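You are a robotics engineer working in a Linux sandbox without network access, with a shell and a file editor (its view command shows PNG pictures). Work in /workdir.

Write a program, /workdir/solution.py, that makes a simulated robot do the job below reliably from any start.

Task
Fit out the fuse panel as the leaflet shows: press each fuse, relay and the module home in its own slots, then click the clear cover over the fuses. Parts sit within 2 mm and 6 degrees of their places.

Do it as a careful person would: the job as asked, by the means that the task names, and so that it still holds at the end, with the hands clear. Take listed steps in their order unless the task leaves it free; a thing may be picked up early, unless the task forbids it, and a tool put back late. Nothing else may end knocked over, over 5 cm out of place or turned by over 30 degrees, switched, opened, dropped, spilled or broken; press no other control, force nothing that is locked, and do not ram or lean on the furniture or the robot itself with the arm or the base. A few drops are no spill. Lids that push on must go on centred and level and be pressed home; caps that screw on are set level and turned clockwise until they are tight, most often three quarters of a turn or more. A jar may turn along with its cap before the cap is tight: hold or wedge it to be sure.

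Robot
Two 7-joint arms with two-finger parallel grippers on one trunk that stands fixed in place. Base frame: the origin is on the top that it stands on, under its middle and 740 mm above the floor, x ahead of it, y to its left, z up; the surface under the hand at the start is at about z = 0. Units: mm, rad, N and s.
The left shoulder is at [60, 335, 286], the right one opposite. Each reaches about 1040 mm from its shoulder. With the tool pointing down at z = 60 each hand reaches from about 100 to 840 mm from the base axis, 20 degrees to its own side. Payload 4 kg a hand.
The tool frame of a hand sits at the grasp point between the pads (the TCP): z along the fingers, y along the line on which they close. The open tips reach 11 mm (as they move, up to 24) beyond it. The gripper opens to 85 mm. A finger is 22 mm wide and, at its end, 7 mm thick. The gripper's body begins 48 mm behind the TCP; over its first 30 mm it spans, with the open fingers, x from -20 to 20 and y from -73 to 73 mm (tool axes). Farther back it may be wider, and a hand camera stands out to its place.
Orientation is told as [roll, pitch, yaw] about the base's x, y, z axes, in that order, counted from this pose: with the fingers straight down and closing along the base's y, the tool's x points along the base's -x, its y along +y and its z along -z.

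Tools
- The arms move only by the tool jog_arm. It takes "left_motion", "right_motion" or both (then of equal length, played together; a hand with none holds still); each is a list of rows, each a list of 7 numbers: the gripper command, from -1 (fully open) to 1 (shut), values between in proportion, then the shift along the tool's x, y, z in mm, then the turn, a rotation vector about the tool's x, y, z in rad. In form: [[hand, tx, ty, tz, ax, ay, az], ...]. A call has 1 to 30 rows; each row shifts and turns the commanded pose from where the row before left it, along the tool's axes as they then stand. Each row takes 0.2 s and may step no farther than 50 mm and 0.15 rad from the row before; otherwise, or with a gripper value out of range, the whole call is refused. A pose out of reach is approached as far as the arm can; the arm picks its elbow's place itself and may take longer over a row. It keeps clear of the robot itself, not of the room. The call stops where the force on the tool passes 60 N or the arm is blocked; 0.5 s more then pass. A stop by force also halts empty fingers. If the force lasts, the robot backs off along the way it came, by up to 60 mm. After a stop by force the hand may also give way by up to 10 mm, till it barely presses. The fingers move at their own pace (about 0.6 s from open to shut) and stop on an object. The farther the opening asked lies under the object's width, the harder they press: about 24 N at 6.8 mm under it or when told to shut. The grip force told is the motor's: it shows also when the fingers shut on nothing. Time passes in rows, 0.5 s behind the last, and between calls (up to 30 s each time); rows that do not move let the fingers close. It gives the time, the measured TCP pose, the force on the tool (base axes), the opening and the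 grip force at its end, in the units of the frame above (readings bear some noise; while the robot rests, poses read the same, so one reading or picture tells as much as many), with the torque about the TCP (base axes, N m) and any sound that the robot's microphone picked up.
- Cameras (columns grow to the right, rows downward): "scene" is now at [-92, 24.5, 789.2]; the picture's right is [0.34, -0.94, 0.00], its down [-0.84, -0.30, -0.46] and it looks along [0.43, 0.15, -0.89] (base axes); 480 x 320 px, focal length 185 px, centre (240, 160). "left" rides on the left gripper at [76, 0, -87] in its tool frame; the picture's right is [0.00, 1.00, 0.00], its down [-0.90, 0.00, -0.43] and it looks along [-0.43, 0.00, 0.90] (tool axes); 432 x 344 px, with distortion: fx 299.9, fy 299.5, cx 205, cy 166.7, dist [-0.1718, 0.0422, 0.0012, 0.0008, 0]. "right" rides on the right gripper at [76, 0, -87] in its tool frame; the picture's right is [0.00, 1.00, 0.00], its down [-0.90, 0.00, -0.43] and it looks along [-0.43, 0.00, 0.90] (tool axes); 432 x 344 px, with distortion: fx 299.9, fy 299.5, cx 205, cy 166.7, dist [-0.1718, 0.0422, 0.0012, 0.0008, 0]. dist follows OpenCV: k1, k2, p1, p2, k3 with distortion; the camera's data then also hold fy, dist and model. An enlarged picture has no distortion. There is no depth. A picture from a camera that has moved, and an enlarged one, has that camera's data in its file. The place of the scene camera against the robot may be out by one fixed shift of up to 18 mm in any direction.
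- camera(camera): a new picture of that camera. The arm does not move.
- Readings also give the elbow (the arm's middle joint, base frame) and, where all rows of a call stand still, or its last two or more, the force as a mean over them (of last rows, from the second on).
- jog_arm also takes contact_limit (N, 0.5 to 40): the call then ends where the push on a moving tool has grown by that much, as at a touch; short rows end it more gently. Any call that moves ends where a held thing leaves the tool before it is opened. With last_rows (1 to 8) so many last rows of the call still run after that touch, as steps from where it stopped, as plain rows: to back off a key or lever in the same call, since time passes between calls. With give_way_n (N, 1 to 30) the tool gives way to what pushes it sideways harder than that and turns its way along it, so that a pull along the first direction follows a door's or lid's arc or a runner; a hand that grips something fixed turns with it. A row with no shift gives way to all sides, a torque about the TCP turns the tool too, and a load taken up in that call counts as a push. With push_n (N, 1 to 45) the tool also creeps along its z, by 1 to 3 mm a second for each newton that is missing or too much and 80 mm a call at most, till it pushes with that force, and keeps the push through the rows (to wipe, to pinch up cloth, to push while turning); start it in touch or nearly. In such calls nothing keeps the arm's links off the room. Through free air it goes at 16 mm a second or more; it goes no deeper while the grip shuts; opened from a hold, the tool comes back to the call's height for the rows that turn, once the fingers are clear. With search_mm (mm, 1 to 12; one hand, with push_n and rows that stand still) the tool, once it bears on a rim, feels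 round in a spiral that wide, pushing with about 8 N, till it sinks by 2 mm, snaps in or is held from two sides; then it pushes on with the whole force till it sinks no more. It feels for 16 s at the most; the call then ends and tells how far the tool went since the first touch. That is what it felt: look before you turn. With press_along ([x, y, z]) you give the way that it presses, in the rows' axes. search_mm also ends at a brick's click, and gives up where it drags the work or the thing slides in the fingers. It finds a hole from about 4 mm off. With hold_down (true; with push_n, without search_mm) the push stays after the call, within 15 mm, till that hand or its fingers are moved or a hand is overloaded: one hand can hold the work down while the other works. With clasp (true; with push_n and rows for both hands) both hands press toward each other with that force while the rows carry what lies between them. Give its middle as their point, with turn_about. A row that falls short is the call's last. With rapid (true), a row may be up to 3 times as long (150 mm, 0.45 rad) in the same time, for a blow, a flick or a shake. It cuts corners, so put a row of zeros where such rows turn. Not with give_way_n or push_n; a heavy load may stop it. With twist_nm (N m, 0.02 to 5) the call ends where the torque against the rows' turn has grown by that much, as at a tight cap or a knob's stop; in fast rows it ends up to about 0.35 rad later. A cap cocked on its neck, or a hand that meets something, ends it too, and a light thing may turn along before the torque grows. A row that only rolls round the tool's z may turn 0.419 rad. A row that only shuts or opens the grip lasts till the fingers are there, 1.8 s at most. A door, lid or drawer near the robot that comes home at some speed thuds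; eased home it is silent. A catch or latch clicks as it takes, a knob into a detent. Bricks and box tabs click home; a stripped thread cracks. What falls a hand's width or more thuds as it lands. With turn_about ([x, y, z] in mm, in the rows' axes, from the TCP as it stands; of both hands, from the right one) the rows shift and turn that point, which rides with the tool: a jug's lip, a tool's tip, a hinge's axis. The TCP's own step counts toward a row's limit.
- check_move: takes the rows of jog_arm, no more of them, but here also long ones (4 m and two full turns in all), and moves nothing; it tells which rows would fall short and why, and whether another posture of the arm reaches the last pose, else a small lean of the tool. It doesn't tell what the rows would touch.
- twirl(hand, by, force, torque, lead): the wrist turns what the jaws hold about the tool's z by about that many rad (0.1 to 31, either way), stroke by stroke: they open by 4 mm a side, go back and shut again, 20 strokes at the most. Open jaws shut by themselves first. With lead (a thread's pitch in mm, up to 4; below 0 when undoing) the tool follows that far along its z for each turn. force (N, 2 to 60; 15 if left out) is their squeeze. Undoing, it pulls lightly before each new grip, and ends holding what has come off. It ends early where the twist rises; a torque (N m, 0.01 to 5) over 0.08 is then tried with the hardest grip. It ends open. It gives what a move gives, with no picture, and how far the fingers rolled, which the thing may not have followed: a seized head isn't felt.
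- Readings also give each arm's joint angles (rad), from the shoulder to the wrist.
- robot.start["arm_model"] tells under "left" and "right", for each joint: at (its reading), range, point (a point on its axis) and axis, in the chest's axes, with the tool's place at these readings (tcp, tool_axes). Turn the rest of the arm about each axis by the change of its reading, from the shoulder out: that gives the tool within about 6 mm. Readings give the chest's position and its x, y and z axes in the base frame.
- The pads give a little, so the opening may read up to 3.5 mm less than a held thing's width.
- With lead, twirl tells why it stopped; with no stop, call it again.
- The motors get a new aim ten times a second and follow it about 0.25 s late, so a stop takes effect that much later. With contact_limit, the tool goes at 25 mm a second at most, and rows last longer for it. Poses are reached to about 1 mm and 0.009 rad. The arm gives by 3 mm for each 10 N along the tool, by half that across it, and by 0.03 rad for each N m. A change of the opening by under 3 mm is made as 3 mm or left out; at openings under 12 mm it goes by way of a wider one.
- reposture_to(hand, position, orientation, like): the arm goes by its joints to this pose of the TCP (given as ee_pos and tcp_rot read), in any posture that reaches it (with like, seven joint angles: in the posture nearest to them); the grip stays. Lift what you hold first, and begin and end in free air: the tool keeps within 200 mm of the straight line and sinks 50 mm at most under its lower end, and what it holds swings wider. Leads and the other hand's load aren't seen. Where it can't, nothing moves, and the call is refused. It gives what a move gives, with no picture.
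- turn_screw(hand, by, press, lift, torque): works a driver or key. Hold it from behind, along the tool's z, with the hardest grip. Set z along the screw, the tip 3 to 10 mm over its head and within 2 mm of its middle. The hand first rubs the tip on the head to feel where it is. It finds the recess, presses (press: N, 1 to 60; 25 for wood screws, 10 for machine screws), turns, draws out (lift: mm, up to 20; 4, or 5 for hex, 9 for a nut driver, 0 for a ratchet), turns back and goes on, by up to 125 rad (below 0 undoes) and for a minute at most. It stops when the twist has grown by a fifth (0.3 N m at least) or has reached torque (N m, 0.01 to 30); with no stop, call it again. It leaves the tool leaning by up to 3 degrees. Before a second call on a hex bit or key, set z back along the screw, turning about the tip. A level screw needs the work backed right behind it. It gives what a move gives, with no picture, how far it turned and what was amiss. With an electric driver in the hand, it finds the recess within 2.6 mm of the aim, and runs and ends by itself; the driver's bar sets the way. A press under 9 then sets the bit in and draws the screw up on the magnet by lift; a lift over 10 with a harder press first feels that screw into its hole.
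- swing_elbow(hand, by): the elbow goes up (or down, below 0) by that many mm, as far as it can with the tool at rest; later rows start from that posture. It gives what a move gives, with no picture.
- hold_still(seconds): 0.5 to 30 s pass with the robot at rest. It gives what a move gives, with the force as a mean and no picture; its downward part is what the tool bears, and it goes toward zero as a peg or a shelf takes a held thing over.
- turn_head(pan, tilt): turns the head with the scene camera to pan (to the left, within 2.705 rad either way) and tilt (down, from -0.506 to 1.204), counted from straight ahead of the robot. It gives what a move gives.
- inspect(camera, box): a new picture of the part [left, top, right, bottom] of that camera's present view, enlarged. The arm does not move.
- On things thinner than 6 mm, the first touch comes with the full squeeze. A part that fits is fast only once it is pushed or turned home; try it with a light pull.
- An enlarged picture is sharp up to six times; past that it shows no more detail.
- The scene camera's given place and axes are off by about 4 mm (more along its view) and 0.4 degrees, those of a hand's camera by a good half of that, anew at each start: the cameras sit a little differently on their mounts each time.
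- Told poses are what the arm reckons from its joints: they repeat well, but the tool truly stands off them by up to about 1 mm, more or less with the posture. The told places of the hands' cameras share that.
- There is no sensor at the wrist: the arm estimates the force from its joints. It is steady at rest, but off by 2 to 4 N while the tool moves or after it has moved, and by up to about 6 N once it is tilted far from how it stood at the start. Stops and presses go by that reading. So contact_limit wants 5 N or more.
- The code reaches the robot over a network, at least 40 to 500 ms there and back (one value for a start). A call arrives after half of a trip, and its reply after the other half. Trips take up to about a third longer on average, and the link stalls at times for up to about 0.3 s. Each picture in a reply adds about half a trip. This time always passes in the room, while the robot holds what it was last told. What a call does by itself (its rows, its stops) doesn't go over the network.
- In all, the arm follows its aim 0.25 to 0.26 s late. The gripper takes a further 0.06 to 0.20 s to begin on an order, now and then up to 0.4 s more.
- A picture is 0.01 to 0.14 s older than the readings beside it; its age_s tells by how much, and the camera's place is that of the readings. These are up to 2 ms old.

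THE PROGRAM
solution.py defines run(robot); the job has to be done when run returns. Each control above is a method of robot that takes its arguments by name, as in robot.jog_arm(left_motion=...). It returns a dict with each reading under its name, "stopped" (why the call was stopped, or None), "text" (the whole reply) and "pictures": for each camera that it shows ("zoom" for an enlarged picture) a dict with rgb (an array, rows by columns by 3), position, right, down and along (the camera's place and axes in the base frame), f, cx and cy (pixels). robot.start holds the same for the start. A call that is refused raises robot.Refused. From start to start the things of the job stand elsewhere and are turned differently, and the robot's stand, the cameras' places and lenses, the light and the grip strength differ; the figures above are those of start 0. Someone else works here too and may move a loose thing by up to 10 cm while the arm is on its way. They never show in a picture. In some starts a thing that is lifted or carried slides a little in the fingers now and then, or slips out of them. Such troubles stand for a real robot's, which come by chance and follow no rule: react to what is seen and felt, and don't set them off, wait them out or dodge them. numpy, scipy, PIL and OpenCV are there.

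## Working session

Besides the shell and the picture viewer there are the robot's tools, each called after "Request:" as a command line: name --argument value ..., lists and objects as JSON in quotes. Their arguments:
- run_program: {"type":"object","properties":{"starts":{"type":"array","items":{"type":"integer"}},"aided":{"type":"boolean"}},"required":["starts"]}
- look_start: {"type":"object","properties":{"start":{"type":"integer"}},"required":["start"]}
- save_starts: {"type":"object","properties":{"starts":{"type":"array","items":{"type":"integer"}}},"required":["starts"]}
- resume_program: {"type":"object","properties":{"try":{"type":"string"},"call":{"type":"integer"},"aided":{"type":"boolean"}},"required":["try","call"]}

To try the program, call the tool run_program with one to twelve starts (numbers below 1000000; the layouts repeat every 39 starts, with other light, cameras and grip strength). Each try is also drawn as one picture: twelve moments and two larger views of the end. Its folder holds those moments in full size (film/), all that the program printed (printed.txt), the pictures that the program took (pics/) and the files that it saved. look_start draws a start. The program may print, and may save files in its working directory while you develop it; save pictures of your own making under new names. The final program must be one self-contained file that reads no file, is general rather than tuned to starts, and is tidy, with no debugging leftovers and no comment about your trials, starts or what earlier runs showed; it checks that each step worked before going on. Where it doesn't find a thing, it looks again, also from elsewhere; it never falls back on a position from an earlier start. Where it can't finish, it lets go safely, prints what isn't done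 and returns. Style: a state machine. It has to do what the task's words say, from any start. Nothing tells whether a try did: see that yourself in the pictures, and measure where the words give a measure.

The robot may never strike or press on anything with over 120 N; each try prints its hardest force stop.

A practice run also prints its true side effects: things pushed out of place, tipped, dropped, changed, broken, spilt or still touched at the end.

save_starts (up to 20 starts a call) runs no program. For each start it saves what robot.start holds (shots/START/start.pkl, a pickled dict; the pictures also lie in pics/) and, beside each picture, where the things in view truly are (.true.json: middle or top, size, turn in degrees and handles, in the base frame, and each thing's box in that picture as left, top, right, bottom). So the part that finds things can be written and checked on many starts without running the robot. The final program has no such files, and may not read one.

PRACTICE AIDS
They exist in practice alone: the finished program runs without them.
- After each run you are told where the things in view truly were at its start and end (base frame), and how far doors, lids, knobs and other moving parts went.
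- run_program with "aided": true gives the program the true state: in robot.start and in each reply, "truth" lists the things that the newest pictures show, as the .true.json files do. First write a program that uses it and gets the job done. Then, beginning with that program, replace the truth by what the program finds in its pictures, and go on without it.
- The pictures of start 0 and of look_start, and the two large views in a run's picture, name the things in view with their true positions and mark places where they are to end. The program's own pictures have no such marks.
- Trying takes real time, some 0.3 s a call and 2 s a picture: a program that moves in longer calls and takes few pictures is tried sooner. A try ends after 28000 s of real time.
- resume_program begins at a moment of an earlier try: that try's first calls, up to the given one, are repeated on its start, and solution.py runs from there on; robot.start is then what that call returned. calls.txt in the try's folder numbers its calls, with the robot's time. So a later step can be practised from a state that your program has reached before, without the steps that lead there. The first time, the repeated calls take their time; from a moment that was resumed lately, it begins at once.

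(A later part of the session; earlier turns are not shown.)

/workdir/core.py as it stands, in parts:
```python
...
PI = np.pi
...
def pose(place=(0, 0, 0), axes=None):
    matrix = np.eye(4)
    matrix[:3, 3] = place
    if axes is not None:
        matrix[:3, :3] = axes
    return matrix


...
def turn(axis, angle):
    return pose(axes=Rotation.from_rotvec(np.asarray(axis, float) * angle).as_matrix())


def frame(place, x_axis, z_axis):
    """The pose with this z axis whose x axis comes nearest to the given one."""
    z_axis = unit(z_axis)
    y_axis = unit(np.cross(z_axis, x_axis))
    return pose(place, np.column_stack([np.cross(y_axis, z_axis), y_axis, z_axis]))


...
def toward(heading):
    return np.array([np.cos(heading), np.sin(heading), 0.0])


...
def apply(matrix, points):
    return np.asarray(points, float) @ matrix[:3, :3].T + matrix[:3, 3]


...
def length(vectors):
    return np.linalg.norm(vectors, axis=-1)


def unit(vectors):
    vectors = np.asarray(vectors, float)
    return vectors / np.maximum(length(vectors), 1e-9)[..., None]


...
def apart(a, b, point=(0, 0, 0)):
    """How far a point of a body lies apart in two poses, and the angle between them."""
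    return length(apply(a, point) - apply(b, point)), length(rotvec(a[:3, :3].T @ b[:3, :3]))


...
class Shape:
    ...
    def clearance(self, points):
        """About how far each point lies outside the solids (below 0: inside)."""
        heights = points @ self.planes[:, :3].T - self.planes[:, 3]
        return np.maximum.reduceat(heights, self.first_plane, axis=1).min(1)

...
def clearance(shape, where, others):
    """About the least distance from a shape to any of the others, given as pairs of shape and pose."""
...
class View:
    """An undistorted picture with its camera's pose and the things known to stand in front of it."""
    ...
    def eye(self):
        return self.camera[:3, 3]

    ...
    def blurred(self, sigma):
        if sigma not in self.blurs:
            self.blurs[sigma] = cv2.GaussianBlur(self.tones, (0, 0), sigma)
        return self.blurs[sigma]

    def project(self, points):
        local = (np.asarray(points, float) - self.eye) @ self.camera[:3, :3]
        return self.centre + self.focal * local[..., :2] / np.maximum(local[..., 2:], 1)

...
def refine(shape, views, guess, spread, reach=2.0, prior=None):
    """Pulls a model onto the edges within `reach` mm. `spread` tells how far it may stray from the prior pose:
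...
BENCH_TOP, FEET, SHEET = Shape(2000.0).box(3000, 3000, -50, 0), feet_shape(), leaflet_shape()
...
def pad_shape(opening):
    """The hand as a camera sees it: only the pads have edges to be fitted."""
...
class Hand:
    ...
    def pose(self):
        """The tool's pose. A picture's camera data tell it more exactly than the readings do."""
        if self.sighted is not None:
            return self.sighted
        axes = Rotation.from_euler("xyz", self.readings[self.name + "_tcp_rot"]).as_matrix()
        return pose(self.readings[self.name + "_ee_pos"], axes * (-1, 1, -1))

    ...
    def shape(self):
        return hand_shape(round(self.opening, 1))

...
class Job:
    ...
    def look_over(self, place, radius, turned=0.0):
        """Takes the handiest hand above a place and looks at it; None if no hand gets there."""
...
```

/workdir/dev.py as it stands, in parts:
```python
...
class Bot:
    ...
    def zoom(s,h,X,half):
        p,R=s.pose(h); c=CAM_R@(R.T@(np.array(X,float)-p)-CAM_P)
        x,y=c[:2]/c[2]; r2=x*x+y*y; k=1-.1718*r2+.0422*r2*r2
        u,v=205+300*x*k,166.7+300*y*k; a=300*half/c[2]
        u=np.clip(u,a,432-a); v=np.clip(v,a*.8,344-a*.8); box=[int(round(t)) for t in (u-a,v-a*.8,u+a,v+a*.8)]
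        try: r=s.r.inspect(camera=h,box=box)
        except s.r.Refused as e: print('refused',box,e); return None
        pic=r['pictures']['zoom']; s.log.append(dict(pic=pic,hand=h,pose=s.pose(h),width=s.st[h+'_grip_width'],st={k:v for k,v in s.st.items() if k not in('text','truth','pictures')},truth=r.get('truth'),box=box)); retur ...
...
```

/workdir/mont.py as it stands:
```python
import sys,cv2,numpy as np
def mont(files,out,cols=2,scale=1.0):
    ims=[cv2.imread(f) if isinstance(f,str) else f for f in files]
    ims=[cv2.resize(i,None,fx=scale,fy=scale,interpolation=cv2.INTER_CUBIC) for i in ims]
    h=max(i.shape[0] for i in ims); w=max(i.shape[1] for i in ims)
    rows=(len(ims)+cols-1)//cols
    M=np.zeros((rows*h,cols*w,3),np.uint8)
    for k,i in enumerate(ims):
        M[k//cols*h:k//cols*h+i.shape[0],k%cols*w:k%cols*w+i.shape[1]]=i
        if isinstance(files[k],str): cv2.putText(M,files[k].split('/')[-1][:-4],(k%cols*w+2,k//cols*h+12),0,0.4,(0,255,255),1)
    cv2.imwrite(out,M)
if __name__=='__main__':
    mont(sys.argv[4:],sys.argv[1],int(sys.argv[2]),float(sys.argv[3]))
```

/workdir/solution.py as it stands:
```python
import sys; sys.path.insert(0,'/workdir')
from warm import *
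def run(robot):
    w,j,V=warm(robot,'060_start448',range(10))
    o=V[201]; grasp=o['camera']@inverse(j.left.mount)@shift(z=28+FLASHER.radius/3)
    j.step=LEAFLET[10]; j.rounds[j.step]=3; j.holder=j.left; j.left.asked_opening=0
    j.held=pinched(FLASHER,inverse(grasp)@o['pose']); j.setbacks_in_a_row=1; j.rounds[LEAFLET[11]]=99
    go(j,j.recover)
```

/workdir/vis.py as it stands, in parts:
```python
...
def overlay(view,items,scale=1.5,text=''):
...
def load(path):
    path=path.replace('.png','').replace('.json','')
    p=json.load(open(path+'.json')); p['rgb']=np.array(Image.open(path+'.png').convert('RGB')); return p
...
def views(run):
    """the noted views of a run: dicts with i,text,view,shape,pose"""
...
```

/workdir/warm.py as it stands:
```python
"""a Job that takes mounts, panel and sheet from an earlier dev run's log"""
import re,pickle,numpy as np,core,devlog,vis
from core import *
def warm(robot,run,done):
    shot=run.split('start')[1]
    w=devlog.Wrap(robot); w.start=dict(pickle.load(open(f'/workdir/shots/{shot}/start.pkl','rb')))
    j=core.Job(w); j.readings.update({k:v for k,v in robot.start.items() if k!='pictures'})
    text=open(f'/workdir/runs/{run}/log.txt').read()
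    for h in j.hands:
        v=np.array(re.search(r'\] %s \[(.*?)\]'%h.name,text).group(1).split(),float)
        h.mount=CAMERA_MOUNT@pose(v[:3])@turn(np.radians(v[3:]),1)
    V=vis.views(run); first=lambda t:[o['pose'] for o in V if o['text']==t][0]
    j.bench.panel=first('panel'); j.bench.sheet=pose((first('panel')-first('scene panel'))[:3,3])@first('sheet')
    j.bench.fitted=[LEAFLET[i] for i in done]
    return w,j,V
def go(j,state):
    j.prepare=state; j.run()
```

```bash
cd /workdir && cat > dev_views.py <<'E'
import sys; sys.path.insert(0,'/workdir')
from warm import *
RUN,AT='060_start448',(241,178,0)
def run(robot):
    w,j,V=warm(robot,RUN,range(11))
    out=[]
    for off in ((30,-40,0),(-60,60,0)):
      for turned in (0,PI/2,-PI/2,PI):
        place=np.array(AT,float)+off
        h,v=j.look_over(place,150,turned)
        if h: out.append(dict(place=place,turned=turned,rgb=v.rgb,f=v.focal,cx=v.centre[0]+.5,cy=v.centre[1]+.5,camera=v.camera,tool=h.pose,opening=h.opening))
    pickle.dump(dict(views=out,panel=j.bench.panel,sheet=j.bench.sheet,truth=w.truth),open('mv.pkl','wb'))
E
cp dev_views.py solution.py
```

```text
(no output)
```

Request:
resume_program --try "060_start448" --call 1087 --aided true

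```text
start 448: the program ran to its end; ended at 1461 s after 24 calls; force stops 0; side effects: unit rack was pushed out of place; picture: runs/066_start448/film.png
truly, at the start (base frame, mm): orange fuse middle [387.0, 252.0, 2.0], turned 45.0 degrees; green fuse middle [374.0, 150.0, 2.0], turned -173.0 degrees; yellow fuse middle [282.0, 409.0, 2.0], turned 93.0 degrees; blue fuse middle [455.0, 57.0, 2.0], turned -4.0 degrees; purple fuse middle [222.0, 21.0, 6.0], turned -175.0 degrees; black relay middle [401.0, 96.0, 14.0], turned -167.0 degrees; blue relay middle [109.0, 52.0, 14.0], turned 64.0 degrees; black relay middle [427.0, 155.0, 14.0], turned 22.0 degrees; flasher relay middle [453.0, -22.0, 15.0], turned 114.0 degrees; ignition module middle [418.0, -153.0, 12.0], turned 47.0 degrees; fuse cover middle [447.0, 342.0, 18.0], turned 81.0 degrees; ignition holder middle [377.0, -52.0, 7.0], turned -90.0 degrees; relay holder middle [264.0, -62.0, 7.0], turned -90.0 degrees; fuse panel leaflet middle [597.0, 148.0, 133.0], turned -90.0 degrees; fuse holder middle [268.0, 333.0, 7.0], turned -90.0 degrees; red banded input gear middle [312.0, -252.0, 10.0], turned -90.0 degrees
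truly, at the end (base frame, mm): red fuse middle [260.0, 210.0, 32.0], turned -90.0 degrees; orange fuse middle [260.0, 183.0, 32.0], turned 90.0 degrees; green fuse middle [260.0, 156.0, 32.0], turned 90.0 degrees; yellow fuse middle [234.0, 210.0, 32.0], turned 90.0 degrees; blue fuse middle [234.0, 183.0, 32.0], turned 90.0 degrees; purple fuse middle [234.0, 156.0, 32.0], turned 90.0 degrees; black relay middle [307.0, 118.0, 30.0], turned -90.0 degrees; blue relay middle [307.0, 164.0, 30.0], turned -90.0 degrees; black relay middle [307.0, 210.0, 30.0], turned -90.0 degrees; flasher relay middle [307.0, 68.0, 34.0], turned -91.0 degrees; ignition module middle [249.0, 82.0, 39.0], turned -90.0 degrees; fuse cover middle [241.0, 178.0, 46.0], turned -92.0 degrees; fuse holder middle [268.0, 333.0, 7.0], turned -90.0 degrees; output shaft middle [442.0, -379.0, 59.0], turned -90.0 degrees; blue banded output gear middle [267.0, -707.0, 10.0], turned -90.0 degrees; large knurled nut middle [432.0, -467.0, 8.0], turned 180.0 degrees
```

```bash
cd /workdir && sed -i "s/^RUN,AT=.*/RUN,AT='060_start452',(287,123,0)/" solution.py
```

```text
(no output)
```

Request:
resume_program --try "060_start452" --call 785 --aided true

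```text
start 452: the program ran to its end; ended at 1164 s after 24 calls; force stops 0; side effects: none; picture: runs/067_start452/film.png
truly, at the start (base frame, mm): orange fuse middle [375.0, 405.0, 2.0], turned -147.0 degrees; yellow fuse middle [376.0, 21.0, 2.0], turned 144.0 degrees; black relay middle [341.0, -158.0, 14.0], turned -171.0 degrees; blue relay middle [86.0, 25.0, 14.0], turned -82.0 degrees; black relay middle [405.0, 89.0, 14.0], turned 92.0 degrees; flasher relay middle [396.0, 174.0, 15.0], turned 10.0 degrees; ignition module middle [465.0, 209.0, 12.0], turned -110.0 degrees; fuse cover middle [402.0, 309.0, 18.0], turned -82.0 degrees; ignition holder middle [377.0, -52.0, 7.0], turned -90.0 degrees; relay holder middle [264.0, -62.0, 7.0], turned -90.0 degrees; fuse panel leaflet middle [626.0, 130.0, 133.0], turned -91.0 degrees; fuse holder middle [268.0, 333.0, 7.0], turned -90.0 degrees; red banded input gear middle [312.0, -252.0, 10.0], turned -90.0 degrees; input shaft middle [442.0, -325.0, 59.0], turned -90.0 degrees; yellow banded input gear middle [357.0, -317.0, 10.0], turned -90.0 degrees; blue banded input gear middle [267.0, -322.0, 10.0], turned -90.0 degrees
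truly, at the end (base frame, mm): red fuse middle [260.0, 210.0, 32.0], turned 90.0 degrees; orange fuse middle [260.0, 183.0, 32.0], turned 90.0 degrees; green fuse middle [260.0, 156.0, 32.0], turned 90.0 degrees; yellow fuse middle [234.0, 210.0, 32.0], turned -90.0 degrees; blue fuse middle [234.0, 183.0, 32.0], turned 90.0 degrees; purple fuse middle [234.0, 155.0, 32.0], turned 90.0 degrees; black relay middle [307.0, 118.0, 30.0], turned -90.0 degrees; blue relay middle [307.0, 164.0, 30.0], turned -90.0 degrees; black relay middle [307.0, 210.0, 30.0], turned -90.0 degrees; flasher relay middle [307.0, 68.0, 34.0], turned -91.0 degrees; ignition module middle [249.0, 82.0, 39.0], turned -90.0 degrees; fuse cover middle [288.0, 120.0, 69.0], turned -58.0 degrees; fuse holder middle [268.0, 333.0, 7.0], turned -90.0 degrees; relay holder middle [264.0, -62.0, 7.0], turned -90.0 degrees; output shaft middle [442.0, -379.0, 59.0], turned -90.0 degrees; blue banded output gear middle [267.0, -707.0, 10.0], turned -90.0 degrees
```

```bash
cd /workdir && cat > rib.py <<'E'
import pickle,time,sys,glob
from vis import *
from mont import mont
def data(run):
    d=pickle.load(open(glob.glob(f'runs/{run}*/mv.pkl')[0],'rb'))
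    d['V']=[View(o,o['camera'],[(pad_shape(round(o['opening'],1)),o['tool']),(FEET,np.eye(4))]) for o in d['views']]
    return d
if __name__=='__main__':
    ims=[]
    for run in ('062','066','067'):
        d=data(run); print(run,d['truth'].get('fuse cover'),[(o['turned'].__round__(1),v.eye.round()) for o,v in zip(d['views'],d['V'])])
        for i,v in enumerate(d['V'][:4]):
            cv2.imwrite(f'v/r{run}_{i}.png',v.rgb[...,::-1]); ims.append(f'v/r{run}_{i}.png')
    import subprocess; subprocess.run(['python','mont.py','v/a.png','4','0.85']+ims)
E
python rib.py
```

```text
062 {'name': 'fuse cover', 'centre': [210.0, 423.0, 36.0], 'size': [88.0, 56.0, 35.0], 'yaw': 5.0, 'tilt': 23, 'foot_top_z': [0.0, 71.0]} [(0, array([362., 418., 286.])), (1.6, array([206., 505., 287.])), (-1.6, array([274., 262., 288.])), (3.1, array([130., 444., 287.])), (0, array([213., 592., 287.])), (1.6, array([ 42., 548., 287.])), (-1.6, array([259., 419., 286.])), (3.1, array([ 42., 547., 287.]))]
066 {'name': 'fuse cover', 'centre': [241.0, 178.0, 46.0], 'size': [88.0, 56.0, 35.0], 'yaw': -92.0, 'tilt': 8, 'foot_top_z': [22.0, 70.0]} [(0, array([365.,  50., 292.])), (1.6, array([358., 232., 292.])), (-1.6, array([184.,  45., 293.])), (3.1, array([178., 225., 293.])), (0, array([281., 159., 292.])), (1.6, array([260., 337., 293.])), (-1.6, array([102., 138., 292.])), (3.1, array([260., 338., 293.]))]
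067 {'name': 'fuse cover', 'centre': [288.0, 120.0, 69.0], 'size': [88.0, 56.0, 35.0], 'yaw': -58.0, 'tilt': 14, 'foot_top_z': [39.0, 99.0]} [(0, array([406.,  -5., 284.])), (1.6, array([405., 172., 284.])), (-1.6, array([228.,  -5., 284.])), (3.1, array([228., 170., 284.])), (0, array([319.,  99., 284.])), (1.6, array([312., 275., 285.])), (-1.6, array([143.,  90., 284.])), (3.1, array([134., 268., 284.]))]
```

View /workdir/v/a.png

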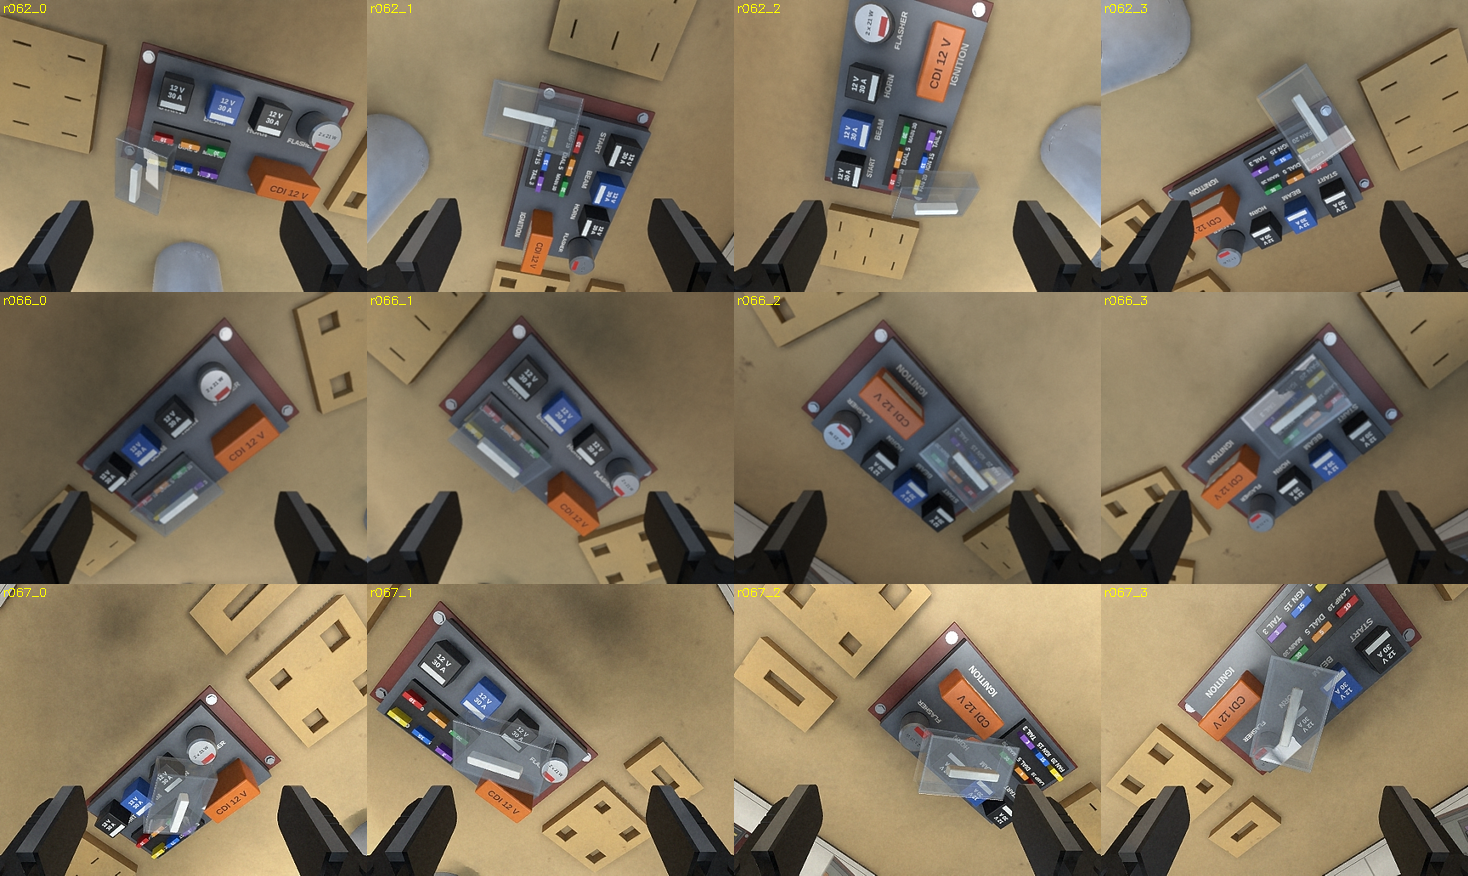

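```bash
cd /workdir && cat > rib2.py <<'E'
from rib import *
RIB_MIDDLE=Z*(COVER.height-RIB_SIZE[2]/2)
def whiteness(view, points, sigma=1.2):
    columns, rows = np.moveaxis(np.clip(view.project(points).round().astype(int), 0, view.size - 1), -1, 0)
    tones = view.blurred(sigma)
    return (tones[..., 0] - 0.6 * length(tones[..., 1:]))[rows, columns]

def rib_contrast(view, middles, ways):
    sideways = unit(np.cross(ways, middles - view.eye))
    left, bar, right = (whiteness(view, np.array([middles + along * ways + side * sideways for along in range(-20, 21, 5)]))
                        for side in (-13, 0, 13))
    return (bar.min(0) + bar.mean(0)) / 2 - np.maximum(np.median(left, 0), np.median(right, 0))

def ribs(views, middle):
    points = np.mgrid[-140:141:4, -140:141:4, 4:110:4].reshape(3, -1).T + middle * (1, 1, 0)
    glow = np.min([whiteness(view, points, 2.0) - whiteness(view, points, 12.0) for view in views], 0)
    middles = points[np.argsort(-glow)[:500]]
    ways = np.array([np.cos(pitch) * toward(heading) + np.sin(pitch) * Z for heading in np.arange(20) * PI / 20
                     for pitch in np.arange(-5, 6) * 0.18])
    scores = np.mean([np.minimum(rib_contrast(view, middles[:, None], ways),0.6) for view in views], 0)
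    best = np.unravel_index(scores.argmax(), scores.shape)
    far = length(middles-middles[best[0]])>35
    return middles[best[0]], ways[best[1]], scores.max(), scores[far].max(initial=-1)

def cover_by_rib(views, middle):
    place, way, score, other = ribs(views, middle)
    guesses = [frame(place, Z, way) @ turn(X, PI / 2) @ turn(Y, roll) @ pose(-RIB_MIDDLE) for roll in np.arange(24) * PI / 12]
    fits = [refine(COVER.shape, views, guess, (3, 3, 3, 0.1, 0.1, 0.1), 4) for guess in guesses]
    fits.sort(key=lambda fit:-fit.merit)
    return fits, score, other, place, way
if __name__=='__main__':
  ims=[]
  for run in ('062','066','067'):
    d=data(run); tr=d['truth']['fuse cover']; print(run,tr['centre'],tr['tilt'])
    for idx in ((0,1),(1,2),(0,1,2),(4,5,6),(0,1,2,3)):
        V=[d['V'][i] for i in idx]; t=time.time()
        fits,s,o,p,w=cover_by_rib(V,d['views'][idx[0]]['place']); f=fits[0]
        alt=[g for g in fits if apart(g.pose,f.pose,COVER.centre)[0]>5][0]
        print(idx,'rib %.2f other %.2f'%(s,o),p,w,'| s=%.2f k=%.2f alt %.2f/%.2f'%(f.score,f.key_score,alt.merit,f.merit),apply(f.pose,COVER.centre),'tilt %.0f'%np.degrees(np.arccos(f.pose[2,2])),'%.1fs'%(time.time()-t))
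E
python rib2.py
```

```text
062 [210.0, 423.0, 36.0] 23
(0, 1) rib 0.60 other 0.60 [280. 391.  92.] [0.28 0.55 0.78] | s=0.26 k=0.36 alt 0.40/0.44 [278.29 400.58  83.67] tilt 60 1.2s
(1, 2) rib 0.55 other 0.47 [208. 427.  52.] [0.97 0.15 0.18] | s=0.68 k=0.77 alt 0.67/1.07 [210.62 422.7   36.52] tilt 23 1.1s
(0, 1, 2) rib 0.51 other 0.35 [208. 427.  52.] [0.97 0.15 0.18] | s=0.68 k=0.76 alt 0.65/1.06 [210.67 422.63  36.47] tilt 23 1.7s
(4, 5, 6) rib 0.55 other 0.40 [210. 427.  52.] [0.92 0.15 0.35] | s=0.52 k=0.62 alt 0.57/0.83 [213.62 423.33  37.46] tilt 24 1.7s
(0, 1, 2, 3) rib 0.50 other 0.35 [208. 427.  52.] [0.97 0.15 0.18] | s=0.67 k=0.73 alt 0.66/1.04 [210.8  422.76  36.55] tilt 23 2.2s
066 [241.0, 178.0, 46.0] 8
(0, 1) rib 0.54 other 0.50 [295. 182.  56.] [0.28 0.55 0.78] | s=0.36 k=0.28 alt 0.38/0.50 [302.03 174.1   63.76] tilt 121 1.1s
(1, 2) rib 0.49 other 0.40 [239. 178.  64.] [0. 1. 0.] | s=0.52 k=0.49 alt 0.70/0.76 [242.64 178.68  48.44] tilt 9 1.1s
(0, 1, 2) rib 0.48 other 0.35 [239. 178.  64.] [0. 1. 0.] | s=0.55 k=0.53 alt 0.71/0.81 [242.52 178.9   48.39] tilt 8 1.6s
(4, 5, 6) rib 0.59 other 0.41 [237. 178.  64.] [0. 1. 0.] | s=0.62 k=0.76 alt 0.70/1.00 [241.04 178.62  46.79] tilt 10 1.6s
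(0, 1, 2, 3) rib 0.42 other 0.28 [239. 178.  64.] [0. 1. 0.] | s=0.64 k=0.71 alt 0.66/1.00 [241.35 178.58  45.98] tilt 8 2.1s
067 [288.0, 120.0, 69.0] 14
(0, 1) rib 0.60 other 0.60 [301. 207.  56.] [-0.37  0.5  -0.78] | s=0.29 k=0.60 alt 0.58/0.59 [303.98 216.97  57.53] tilt 114 1.1s
(1, 2) rib 0.53 other 0.52 [285. 119.  88.] [-0.58  0.8  -0.18] | s=0.65 k=0.68 alt 0.61/0.99 [287.97 119.3   71.43] tilt 15 1.1s
(0, 1, 2) rib 0.55 other 0.55 [285. 119.  88.] [-0.58  0.8  -0.18] | s=0.66 k=0.66 alt 0.53/0.99 [288.1  119.47  71.31] tilt 15 1.5s
(4, 5, 6) rib 0.47 other 0.42 [255. 235.  56.] [0.98 0.   0.18] | s=0.26 k=0.27 alt 0.39/0.39 [254.36 228.34  47.46] tilt 31 1.6s
(0, 1, 2, 3) rib 0.50 other 0.46 [285. 119.  88.] [-0.58  0.8  -0.18] | s=0.71 k=0.72 alt 0.62/1.07 [288.23 119.71  70.78] tilt 14 2.2s
```

```bash
cd /workdir && cat > rib3.py <<'E'
from rib2 import *
import re,os,core
rows=[]
for d in sorted(glob.glob('runs/0[4-6]*_start*')):
    if not os.path.exists(d+'/views.pkl') or not os.path.exists(d+'/log.txt'): continue
    calls=[l.split() for l in open(d+'/calls.txt')]
    ins=[int(c[0]) for c in calls if len(c)>3 and c[3]=='inspect']
    F=sorted(glob.glob(d+'/pics/*zoom.png'),key=lambda f:int(re.findall(r'(\d+)_zoom',f)[0]))
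    L=open(d+'/log.txt').read()
    if len(ins)!=len(F) or '-- prepare' not in L[:40]: continue
    m=dict(zip(ins,F)); sc={int(i):(float(s),float(k)) for i,s,k in re.findall(r'#(\d+) s=([\d.]+) k=([\d.]+)',L)}
    for o in views(d[5:]):
        if o['shape']=='COVER.shape' and o['text'].startswith(('FOUND','above')) and o['pic']:
            f=m.get(o['pic']-1)
            if not f: continue
            p=load(f)
            if length(p['position']-o['camera'][:3,3])>10: continue
            v=View(p,o['camera']); w=o['pose']
            rows.append(dict(run=d[5:],i=o['i'],text=o['text'][:5],s=sc[o['i']],c=float(rib_contrast(v,apply(w,RIB_MIDDLE),w[:3,1])),pose=w,f=f,camera=o['camera']))
pickle.dump(rows,open('ribrows.pkl','wb'))
bad=('060_start431','060_start448','060_start452')
good=[r for r in rows if r['run'] not in bad]
print(len(good),np.percentile([r['c'] for r in good],[0,2,5,10,25,50,90]))
for r in sorted(good,key=lambda r:r['c'])[:24]: print(r['run'],r['i'],r['text'],r['s'],'%.2f'%r['c'],apply(r['pose'],COVER.centre).round(),'%.2f'%r['pose'][2,2])
print('failed runs',sorted(round(r['c'],2) for r in rows if r['run'] in bad))
E
time python rib3.py
```

```text
249 [-0.75 -0.5  -0.31 -0.06  0.15  0.3   0.55]
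053_start69 394 above (0.79, 0.86) -0.75 [393. 447.  19.] 1.00
060_start453 197 above (0.82, 0.73) -0.57 [450. 275.  18.] 1.00
053_start73 310 above (0.81, 0.79) -0.53 [483. 624.  19.] 1.00
048_start164 9 FOUND (0.81, 0.71) -0.53 [429. 315.  18.] 1.00
054_start73 221 above (0.79, 0.8) -0.51 [483. 624.  19.] 1.00
054_start190 224 above (0.85, 0.81) -0.49 [482. 624.  17.] 1.00
043_start125 10 FOUND (0.78, 0.64) -0.42 [429. 315.  19.] 1.00
054_start185 251 above (0.84, 0.71) -0.39 [128. 648.  18.] 1.00
046_start130 672 above (0.59, 0.57) -0.39 [239. 287.  35.] 1.00
053_start74 15 FOUND (0.75, 0.54) -0.36 [384. 310.  19.] 1.00
060_start434 7 FOUND (0.76, 0.65) -0.36 [374. 232.  17.] 1.00
056_start394 12 FOUND (0.89, 0.79) -0.31 [349. 194.  18.] 1.00
046_start130 568 FOUND (0.63, 0.55) -0.31 [547. 727.  19.] -0.92
046_start130 602 FOUND (0.62, 0.54) -0.31 [548. 726.  18.] -0.93
046_start130 532 FOUND (0.62, 0.52) -0.30 [548. 727.  18.] -0.92
048_start156 184 above (0.86, 0.77) -0.19 [376. 315.  18.] 1.00
048_start162 13 FOUND (0.91, 0.8) -0.19 [388. 450.  18.] 1.00
046_start136 181 above (0.8, 0.82) -0.19 [448. 342.  19.] 1.00
046_start130 671 FOUND (0.58, 0.4) -0.17 [220. 303.  50.] -0.01
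048_start160 11 FOUND (0.88, 0.79) -0.15 [350. 194.  18.] 1.00
046_start133 191 above (0.71, 0.48) -0.11 [122. 511.  18.] 1.00
054_start209 183 above (0.81, 0.65) -0.08 [390. 266.  18.] 1.00
043_start119 5 FOUND (0.86, 0.71) -0.08 [111. 498.  17.] 1.00
060_start450 209 above (0.87, 0.81) -0.08 [356.  75.  18.] 1.00
failed runs [-1.1, -1.0, -0.96, -0.94, -0.9, -0.9, -0.85, -0.84, -0.84, -0.79, -0.77, -0.76, -0.75, -0.75, -0.68, -0.67, -0.63, -0.63, -0.62, -0.56, -0.56, -0.54, -0.5, -0.47, -0.46, -0.46, -0.45, -0.45, -0.45, -0.45, -0.43, -0.43, -0.43, -0.42, -0.42, -0.41, -0.41, -0.4, -0.4, -0.39, -0.36, -0.33, -0.32, -0.32, -0.31, -0.3, -0.3, -0.29, -0.29, -0.28, -0.28, -0.28, -0.28, -0.28, -0.28, -0.28, -0.27, -0.27, -0.27, -0.27, -0.27, -0.27, -0.27, -0.27, -0.27, -0.27, -0.27, -0.27, -0.26, -0.26, -0.26, -0.25, -0.25, -0.25, -0.25, -0.25, -0.25, -0.24, -0.24, -0.24, -0.24, -0.24, -0.24, -0.23, -0.23, -0.22, -0.21, -0.21, -0.18, -0.17, -0.17, -0.16, -0.15, -0.15, -0.15, -0.15, -0.15, -0.14, -0.14, -0.13, -0.13, -0.12, -0.12, -0.11, -0.1, -0.1, -0.07, -0.05, -0.03, 0.01, 0.08, 0.08, 0.16, 0.17, 0.21, 0.24, 0.33, 0.33, 0.34, 0.39, 0.52]
real	0m12.363s
user	0m10.522s
sys	0m0.320s
```

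```bash
cd /workdir && cat > rib4.py <<'E'
from rib2 import *
rows=pickle.load(open('ribrows.pkl','rb'))
bad=('060_start431','060_start448','060_start452')
good=sorted([r for r in rows if r['run'] not in bad],key=lambda r:r['c'])
fl=sorted([r for r in rows if r['run'] in bad],key=lambda r:-r['c'])
sel=[good[i] for i in (0,1,3,8,9,11,12,15,19,20)]+fl[:10]
ims=[]
for k,r in enumerate(sel):
    v=View(load(r['f']),r['camera']); im=overlay(v,[(COVER.shape,r['pose'])],1.0,f"{r['run'][9:]} {r['text']} {r['s']} c={r['c']:.2f}")
    ims.append(cv2.resize(im,None,fx=.7,fy=.7,interpolation=cv2.INTER_AREA))
cv2.imwrite('v/a.png',np.vstack([np.hstack(ims[i:i+5]) for i in range(0,20,5)]))
E
python rib4.py
```

```text
(no output)
```

View /workdir/v/a.png

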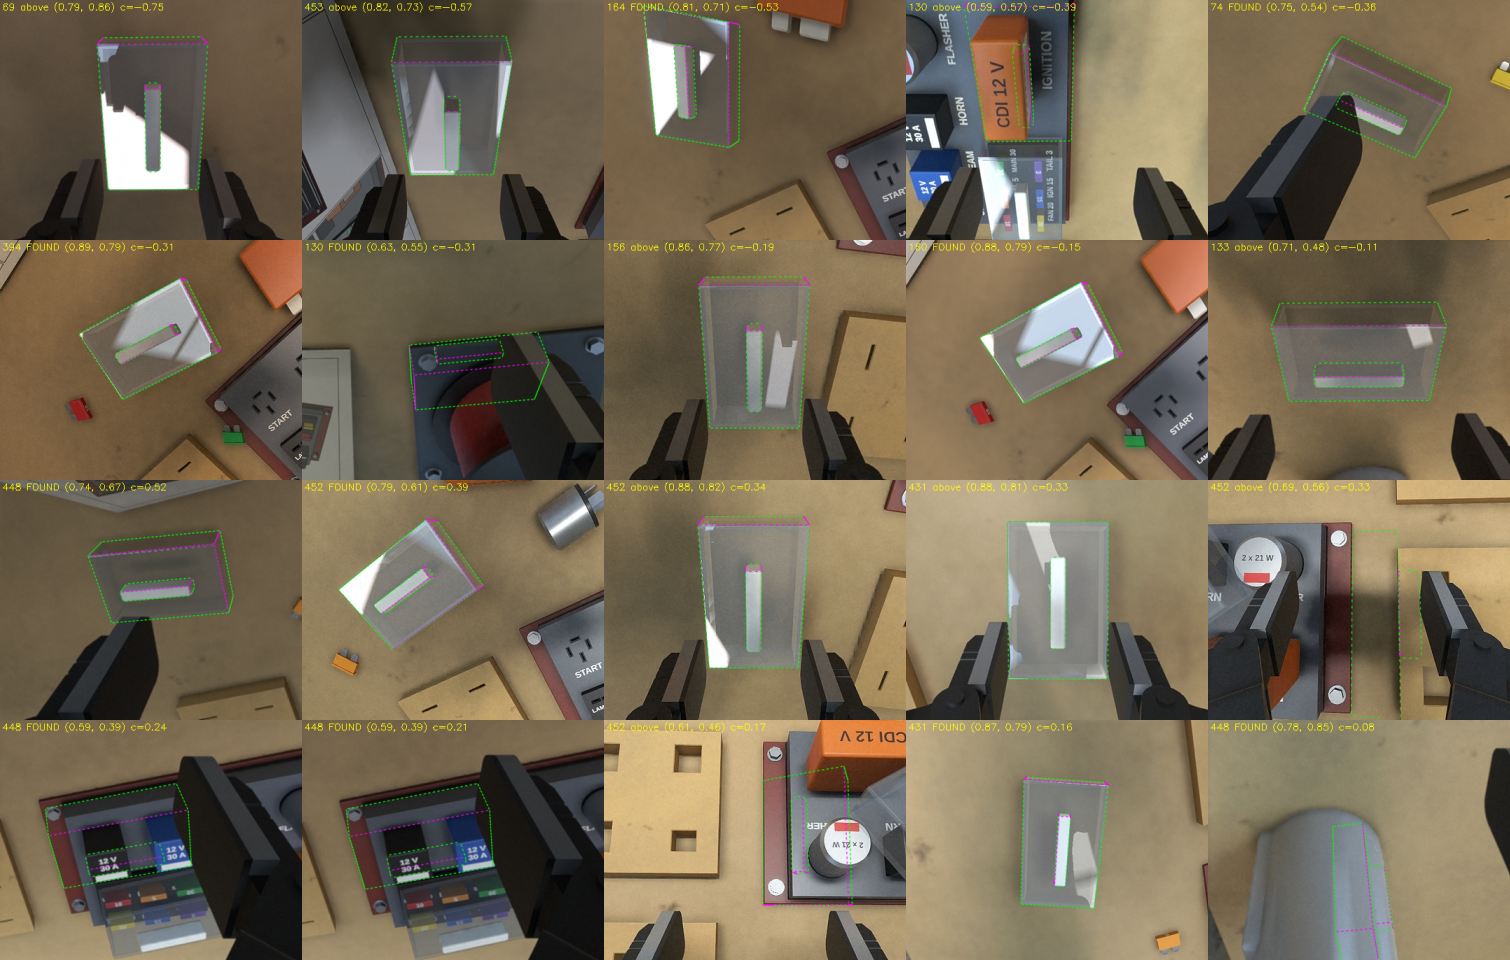

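```bash
cd /workdir && cat > rib5.py <<'E'
from rib2 import *
import collections
rows=pickle.load(open('ribrows.pkl','rb'))
bad=('060_start431','060_start448','060_start452','046_start130')
P={}
def desc(r):
    if r['run'] not in P: P[r['run']]=[o['pose'] for o in views(r['run']) if o['text']=='panel'][0]
    p=P[r['run']]; w=r['pose']
    low=apply(w,COVER.shape.corners)[:,2].min()
    fx=clearance(COVER.shape,w,[(FIXTURE,p)]); fu=clearance(COVER.shape,w,[(FEET,np.eye(4)),(SURROUNDINGS,p)])
    return low,fx,fu
good=[r for r in rows if r['run'] not in bad]
for t in ('FOUND','above'):
    g=[r for r in good if r['text']==t]
    print(t,len(g),'score',np.percentile([r['s'][0] for r in g],[0,2,5,25,50]),'key',np.percentile([r['s'][1] for r in g],[0,2,5,25,50]))
    for r in g:
        low,fx,fu=desc(r)
        if r['s'][0]<0.7 or abs(low)>3 or fx<0 or fu<0 or r['pose'][2,2]<.98: print('  ',r['run'],r['i'],r['s'],'c=%.2f low %.0f fix %.0f furn %.0f up %.2f'%(r['c'],low,fx,fu,r['pose'][2,2]),apply(r['pose'],COVER.centre).round())
seen=set()
for r in rows:
    if r['run'] in bad and r['text']=='FOUND':
        low,fx,fu=desc(r); k=(r['run'],*(apply(r['pose'],COVER.centre)/15).round())
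        if fu<-5 or k in seen: continue
        seen.add(k)
        print(r['run'],r['i'],r['s'],'c=%.2f low %.0f fix %.0f furn %.0f up %.2f'%(r['c'],low,fx,fu,r['pose'][2,2]),apply(r['pose'],COVER.centre).round())
E
python rib5.py
```

```text
FOUND 122 score [0.59 0.65 0.68 0.75 0.79] key [0.39 0.47 0.52 0.59 0.66]
   040_start64 176 (0.64, 0.44) c=0.15 low 5 fix 13 furn 244 up 0.98 [398.  52.  28.]
   048_start162 210 (0.59, 0.39) c=0.25 low -0 fix -1 furn 173 up -0.94 [360. 220.  18.]
   053_start77 231 (0.71, 0.68) c=0.64 low 1 fix -0 furn 204 up 0.98 [254. 695.  29.]
   054_start199 246 (0.67, 0.68) c=0.17 low -1 fix 22 furn 144 up -0.03 [341. 282.  27.]
   054_start199 257 (0.7, 0.52) c=0.52 low 0 fix 8 furn 143 up -1.00 [338. 276.  18.]
   054_start199 262 (0.59, 0.81) c=0.53 low -6 fix 19 furn 254 up -1.00 [342.  16.  13.]
   054_start199 299 (0.72, 0.83) c=0.52 low 0 fix 20 furn 155 up -0.91 [417. -62.  18.]
   054_start209 13 (0.69, 0.63) c=0.48 low 0 fix 3 furn 203 up 1.00 [390. 266.  19.]
   054_start209 187 (0.68, 0.53) c=0.67 low 0 fix 6 furn 226 up 1.00 [396.  76.  18.]
   054_start211 183 (0.67, 0.6) c=0.52 low 1 fix 26 furn 250 up 1.00 [410. 236.  19.]
   056_start406 209 (0.66, 0.57) c=0.42 low 1 fix 23 furn 260 up 1.00 [403. 238.  19.]
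above 120 score [0.23 0.52 0.64 0.79 0.84] key [0.01 0.5  0.57 0.65 0.76]
   040_start64 177 (0.64, 0.43) c=0.22 low 0 fix 13 furn 222 up -0.90 [394.  52.  18.]
   040_start64 178 (0.61, 0.59) c=0.09 low 1 fix 12 furn 222 up -0.91 [394.  51.  18.]
   047_start169 646 (0.93, 0.92) c=0.64 low 20 fix -4 furn 110 up 1.00 [245. 381.  38.]
   048_start162 212 (0.58, 0.59) c=0.09 low -0 fix -0 furn 172 up -0.93 [358. 221.  19.]
   053_start77 232 (0.86, 0.86) c=0.56 low 1 fix 0 furn 205 up 0.97 [254. 696.  29.]
   054_start197 202 (0.23, 0.01) c=-0.06 low -4 fix 59 furn 67 up 0.89 [105. 504.  32.]
   054_start199 248 (0.66, 0.81) c=0.60 low 0 fix 22 furn 146 up 0.01 [342. 281.  28.]
   054_start199 258 (0.64, 0.63) c=0.24 low 0 fix 8 furn 143 up -1.00 [338. 276.  18.]
   054_start199 263 (0.48, 0.65) c=0.14 low -3 fix 21 furn 250 up -1.00 [343.  15.  16.]
   054_start199 301 (0.49, 0.58) c=0.15 low -0 fix 21 furn 155 up -0.90 [419. -61.  18.]
046_start130 12 (0.71, 0.54) c=0.51 low -0 fix 75 furn 233 up 1.00 [441. 393.  17.]
046_start130 671 (0.58, 0.4) c=-0.17 low 16 fix -6 furn 97 up -0.01 [220. 303.  50.]
060_start431 5 (0.87, 0.79) c=0.16 low 0 fix 47 furn 86 up 1.00 [110. 499.  18.]
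060_start448 14 (0.74, 0.67) c=0.52 low -1 fix 67 furn 119 up 1.00 [447. 341.  17.]
060_start448 252 (0.59, 0.39) c=0.21 low 31 fix 9 furn 179 up 0.99 [331. 199.  52.]
060_start448 1383 (0.59, 0.39) c=0.24 low 32 fix 9 furn 179 up 0.99 [331. 199.  53.]
060_start448 1754 (0.74, 0.77) c=-0.90 low 30 fix 8 furn 157 up -0.01 [230.  75.  59.]
060_start452 11 (0.79, 0.61) c=0.39 low -1 fix 37 furn 145 up 1.00 [401. 310.  17.]
060_start452 257 (0.56, 0.45) c=-0.45 low -4 fix 110 furn 150 up 0.09 [533. -38.  28.]
060_start452 293 (0.57, 0.61) c=-0.32 low 11 fix -2 furn 128 up 0.93 [377. -47.  44.]
060_start452 358 (0.74, 0.83) c=-1.00 low 28 fix 5 furn 159 up 0.00 [228.  77.  56.]
060_start452 407 (0.86, 0.4) c=-0.33 low 21 fix -2 furn 99 up -1.00 [236. 195.  39.]
060_start452 712 (0.64, 0.61) c=-0.21 low 20 fix -2 furn 150 up 1.00 [235.  83.  40.]
060_start452 716 (0.59, 0.54) c=-0.45 low 17 fix 8 furn 203 up 0.03 [306.  17.  47.]
```

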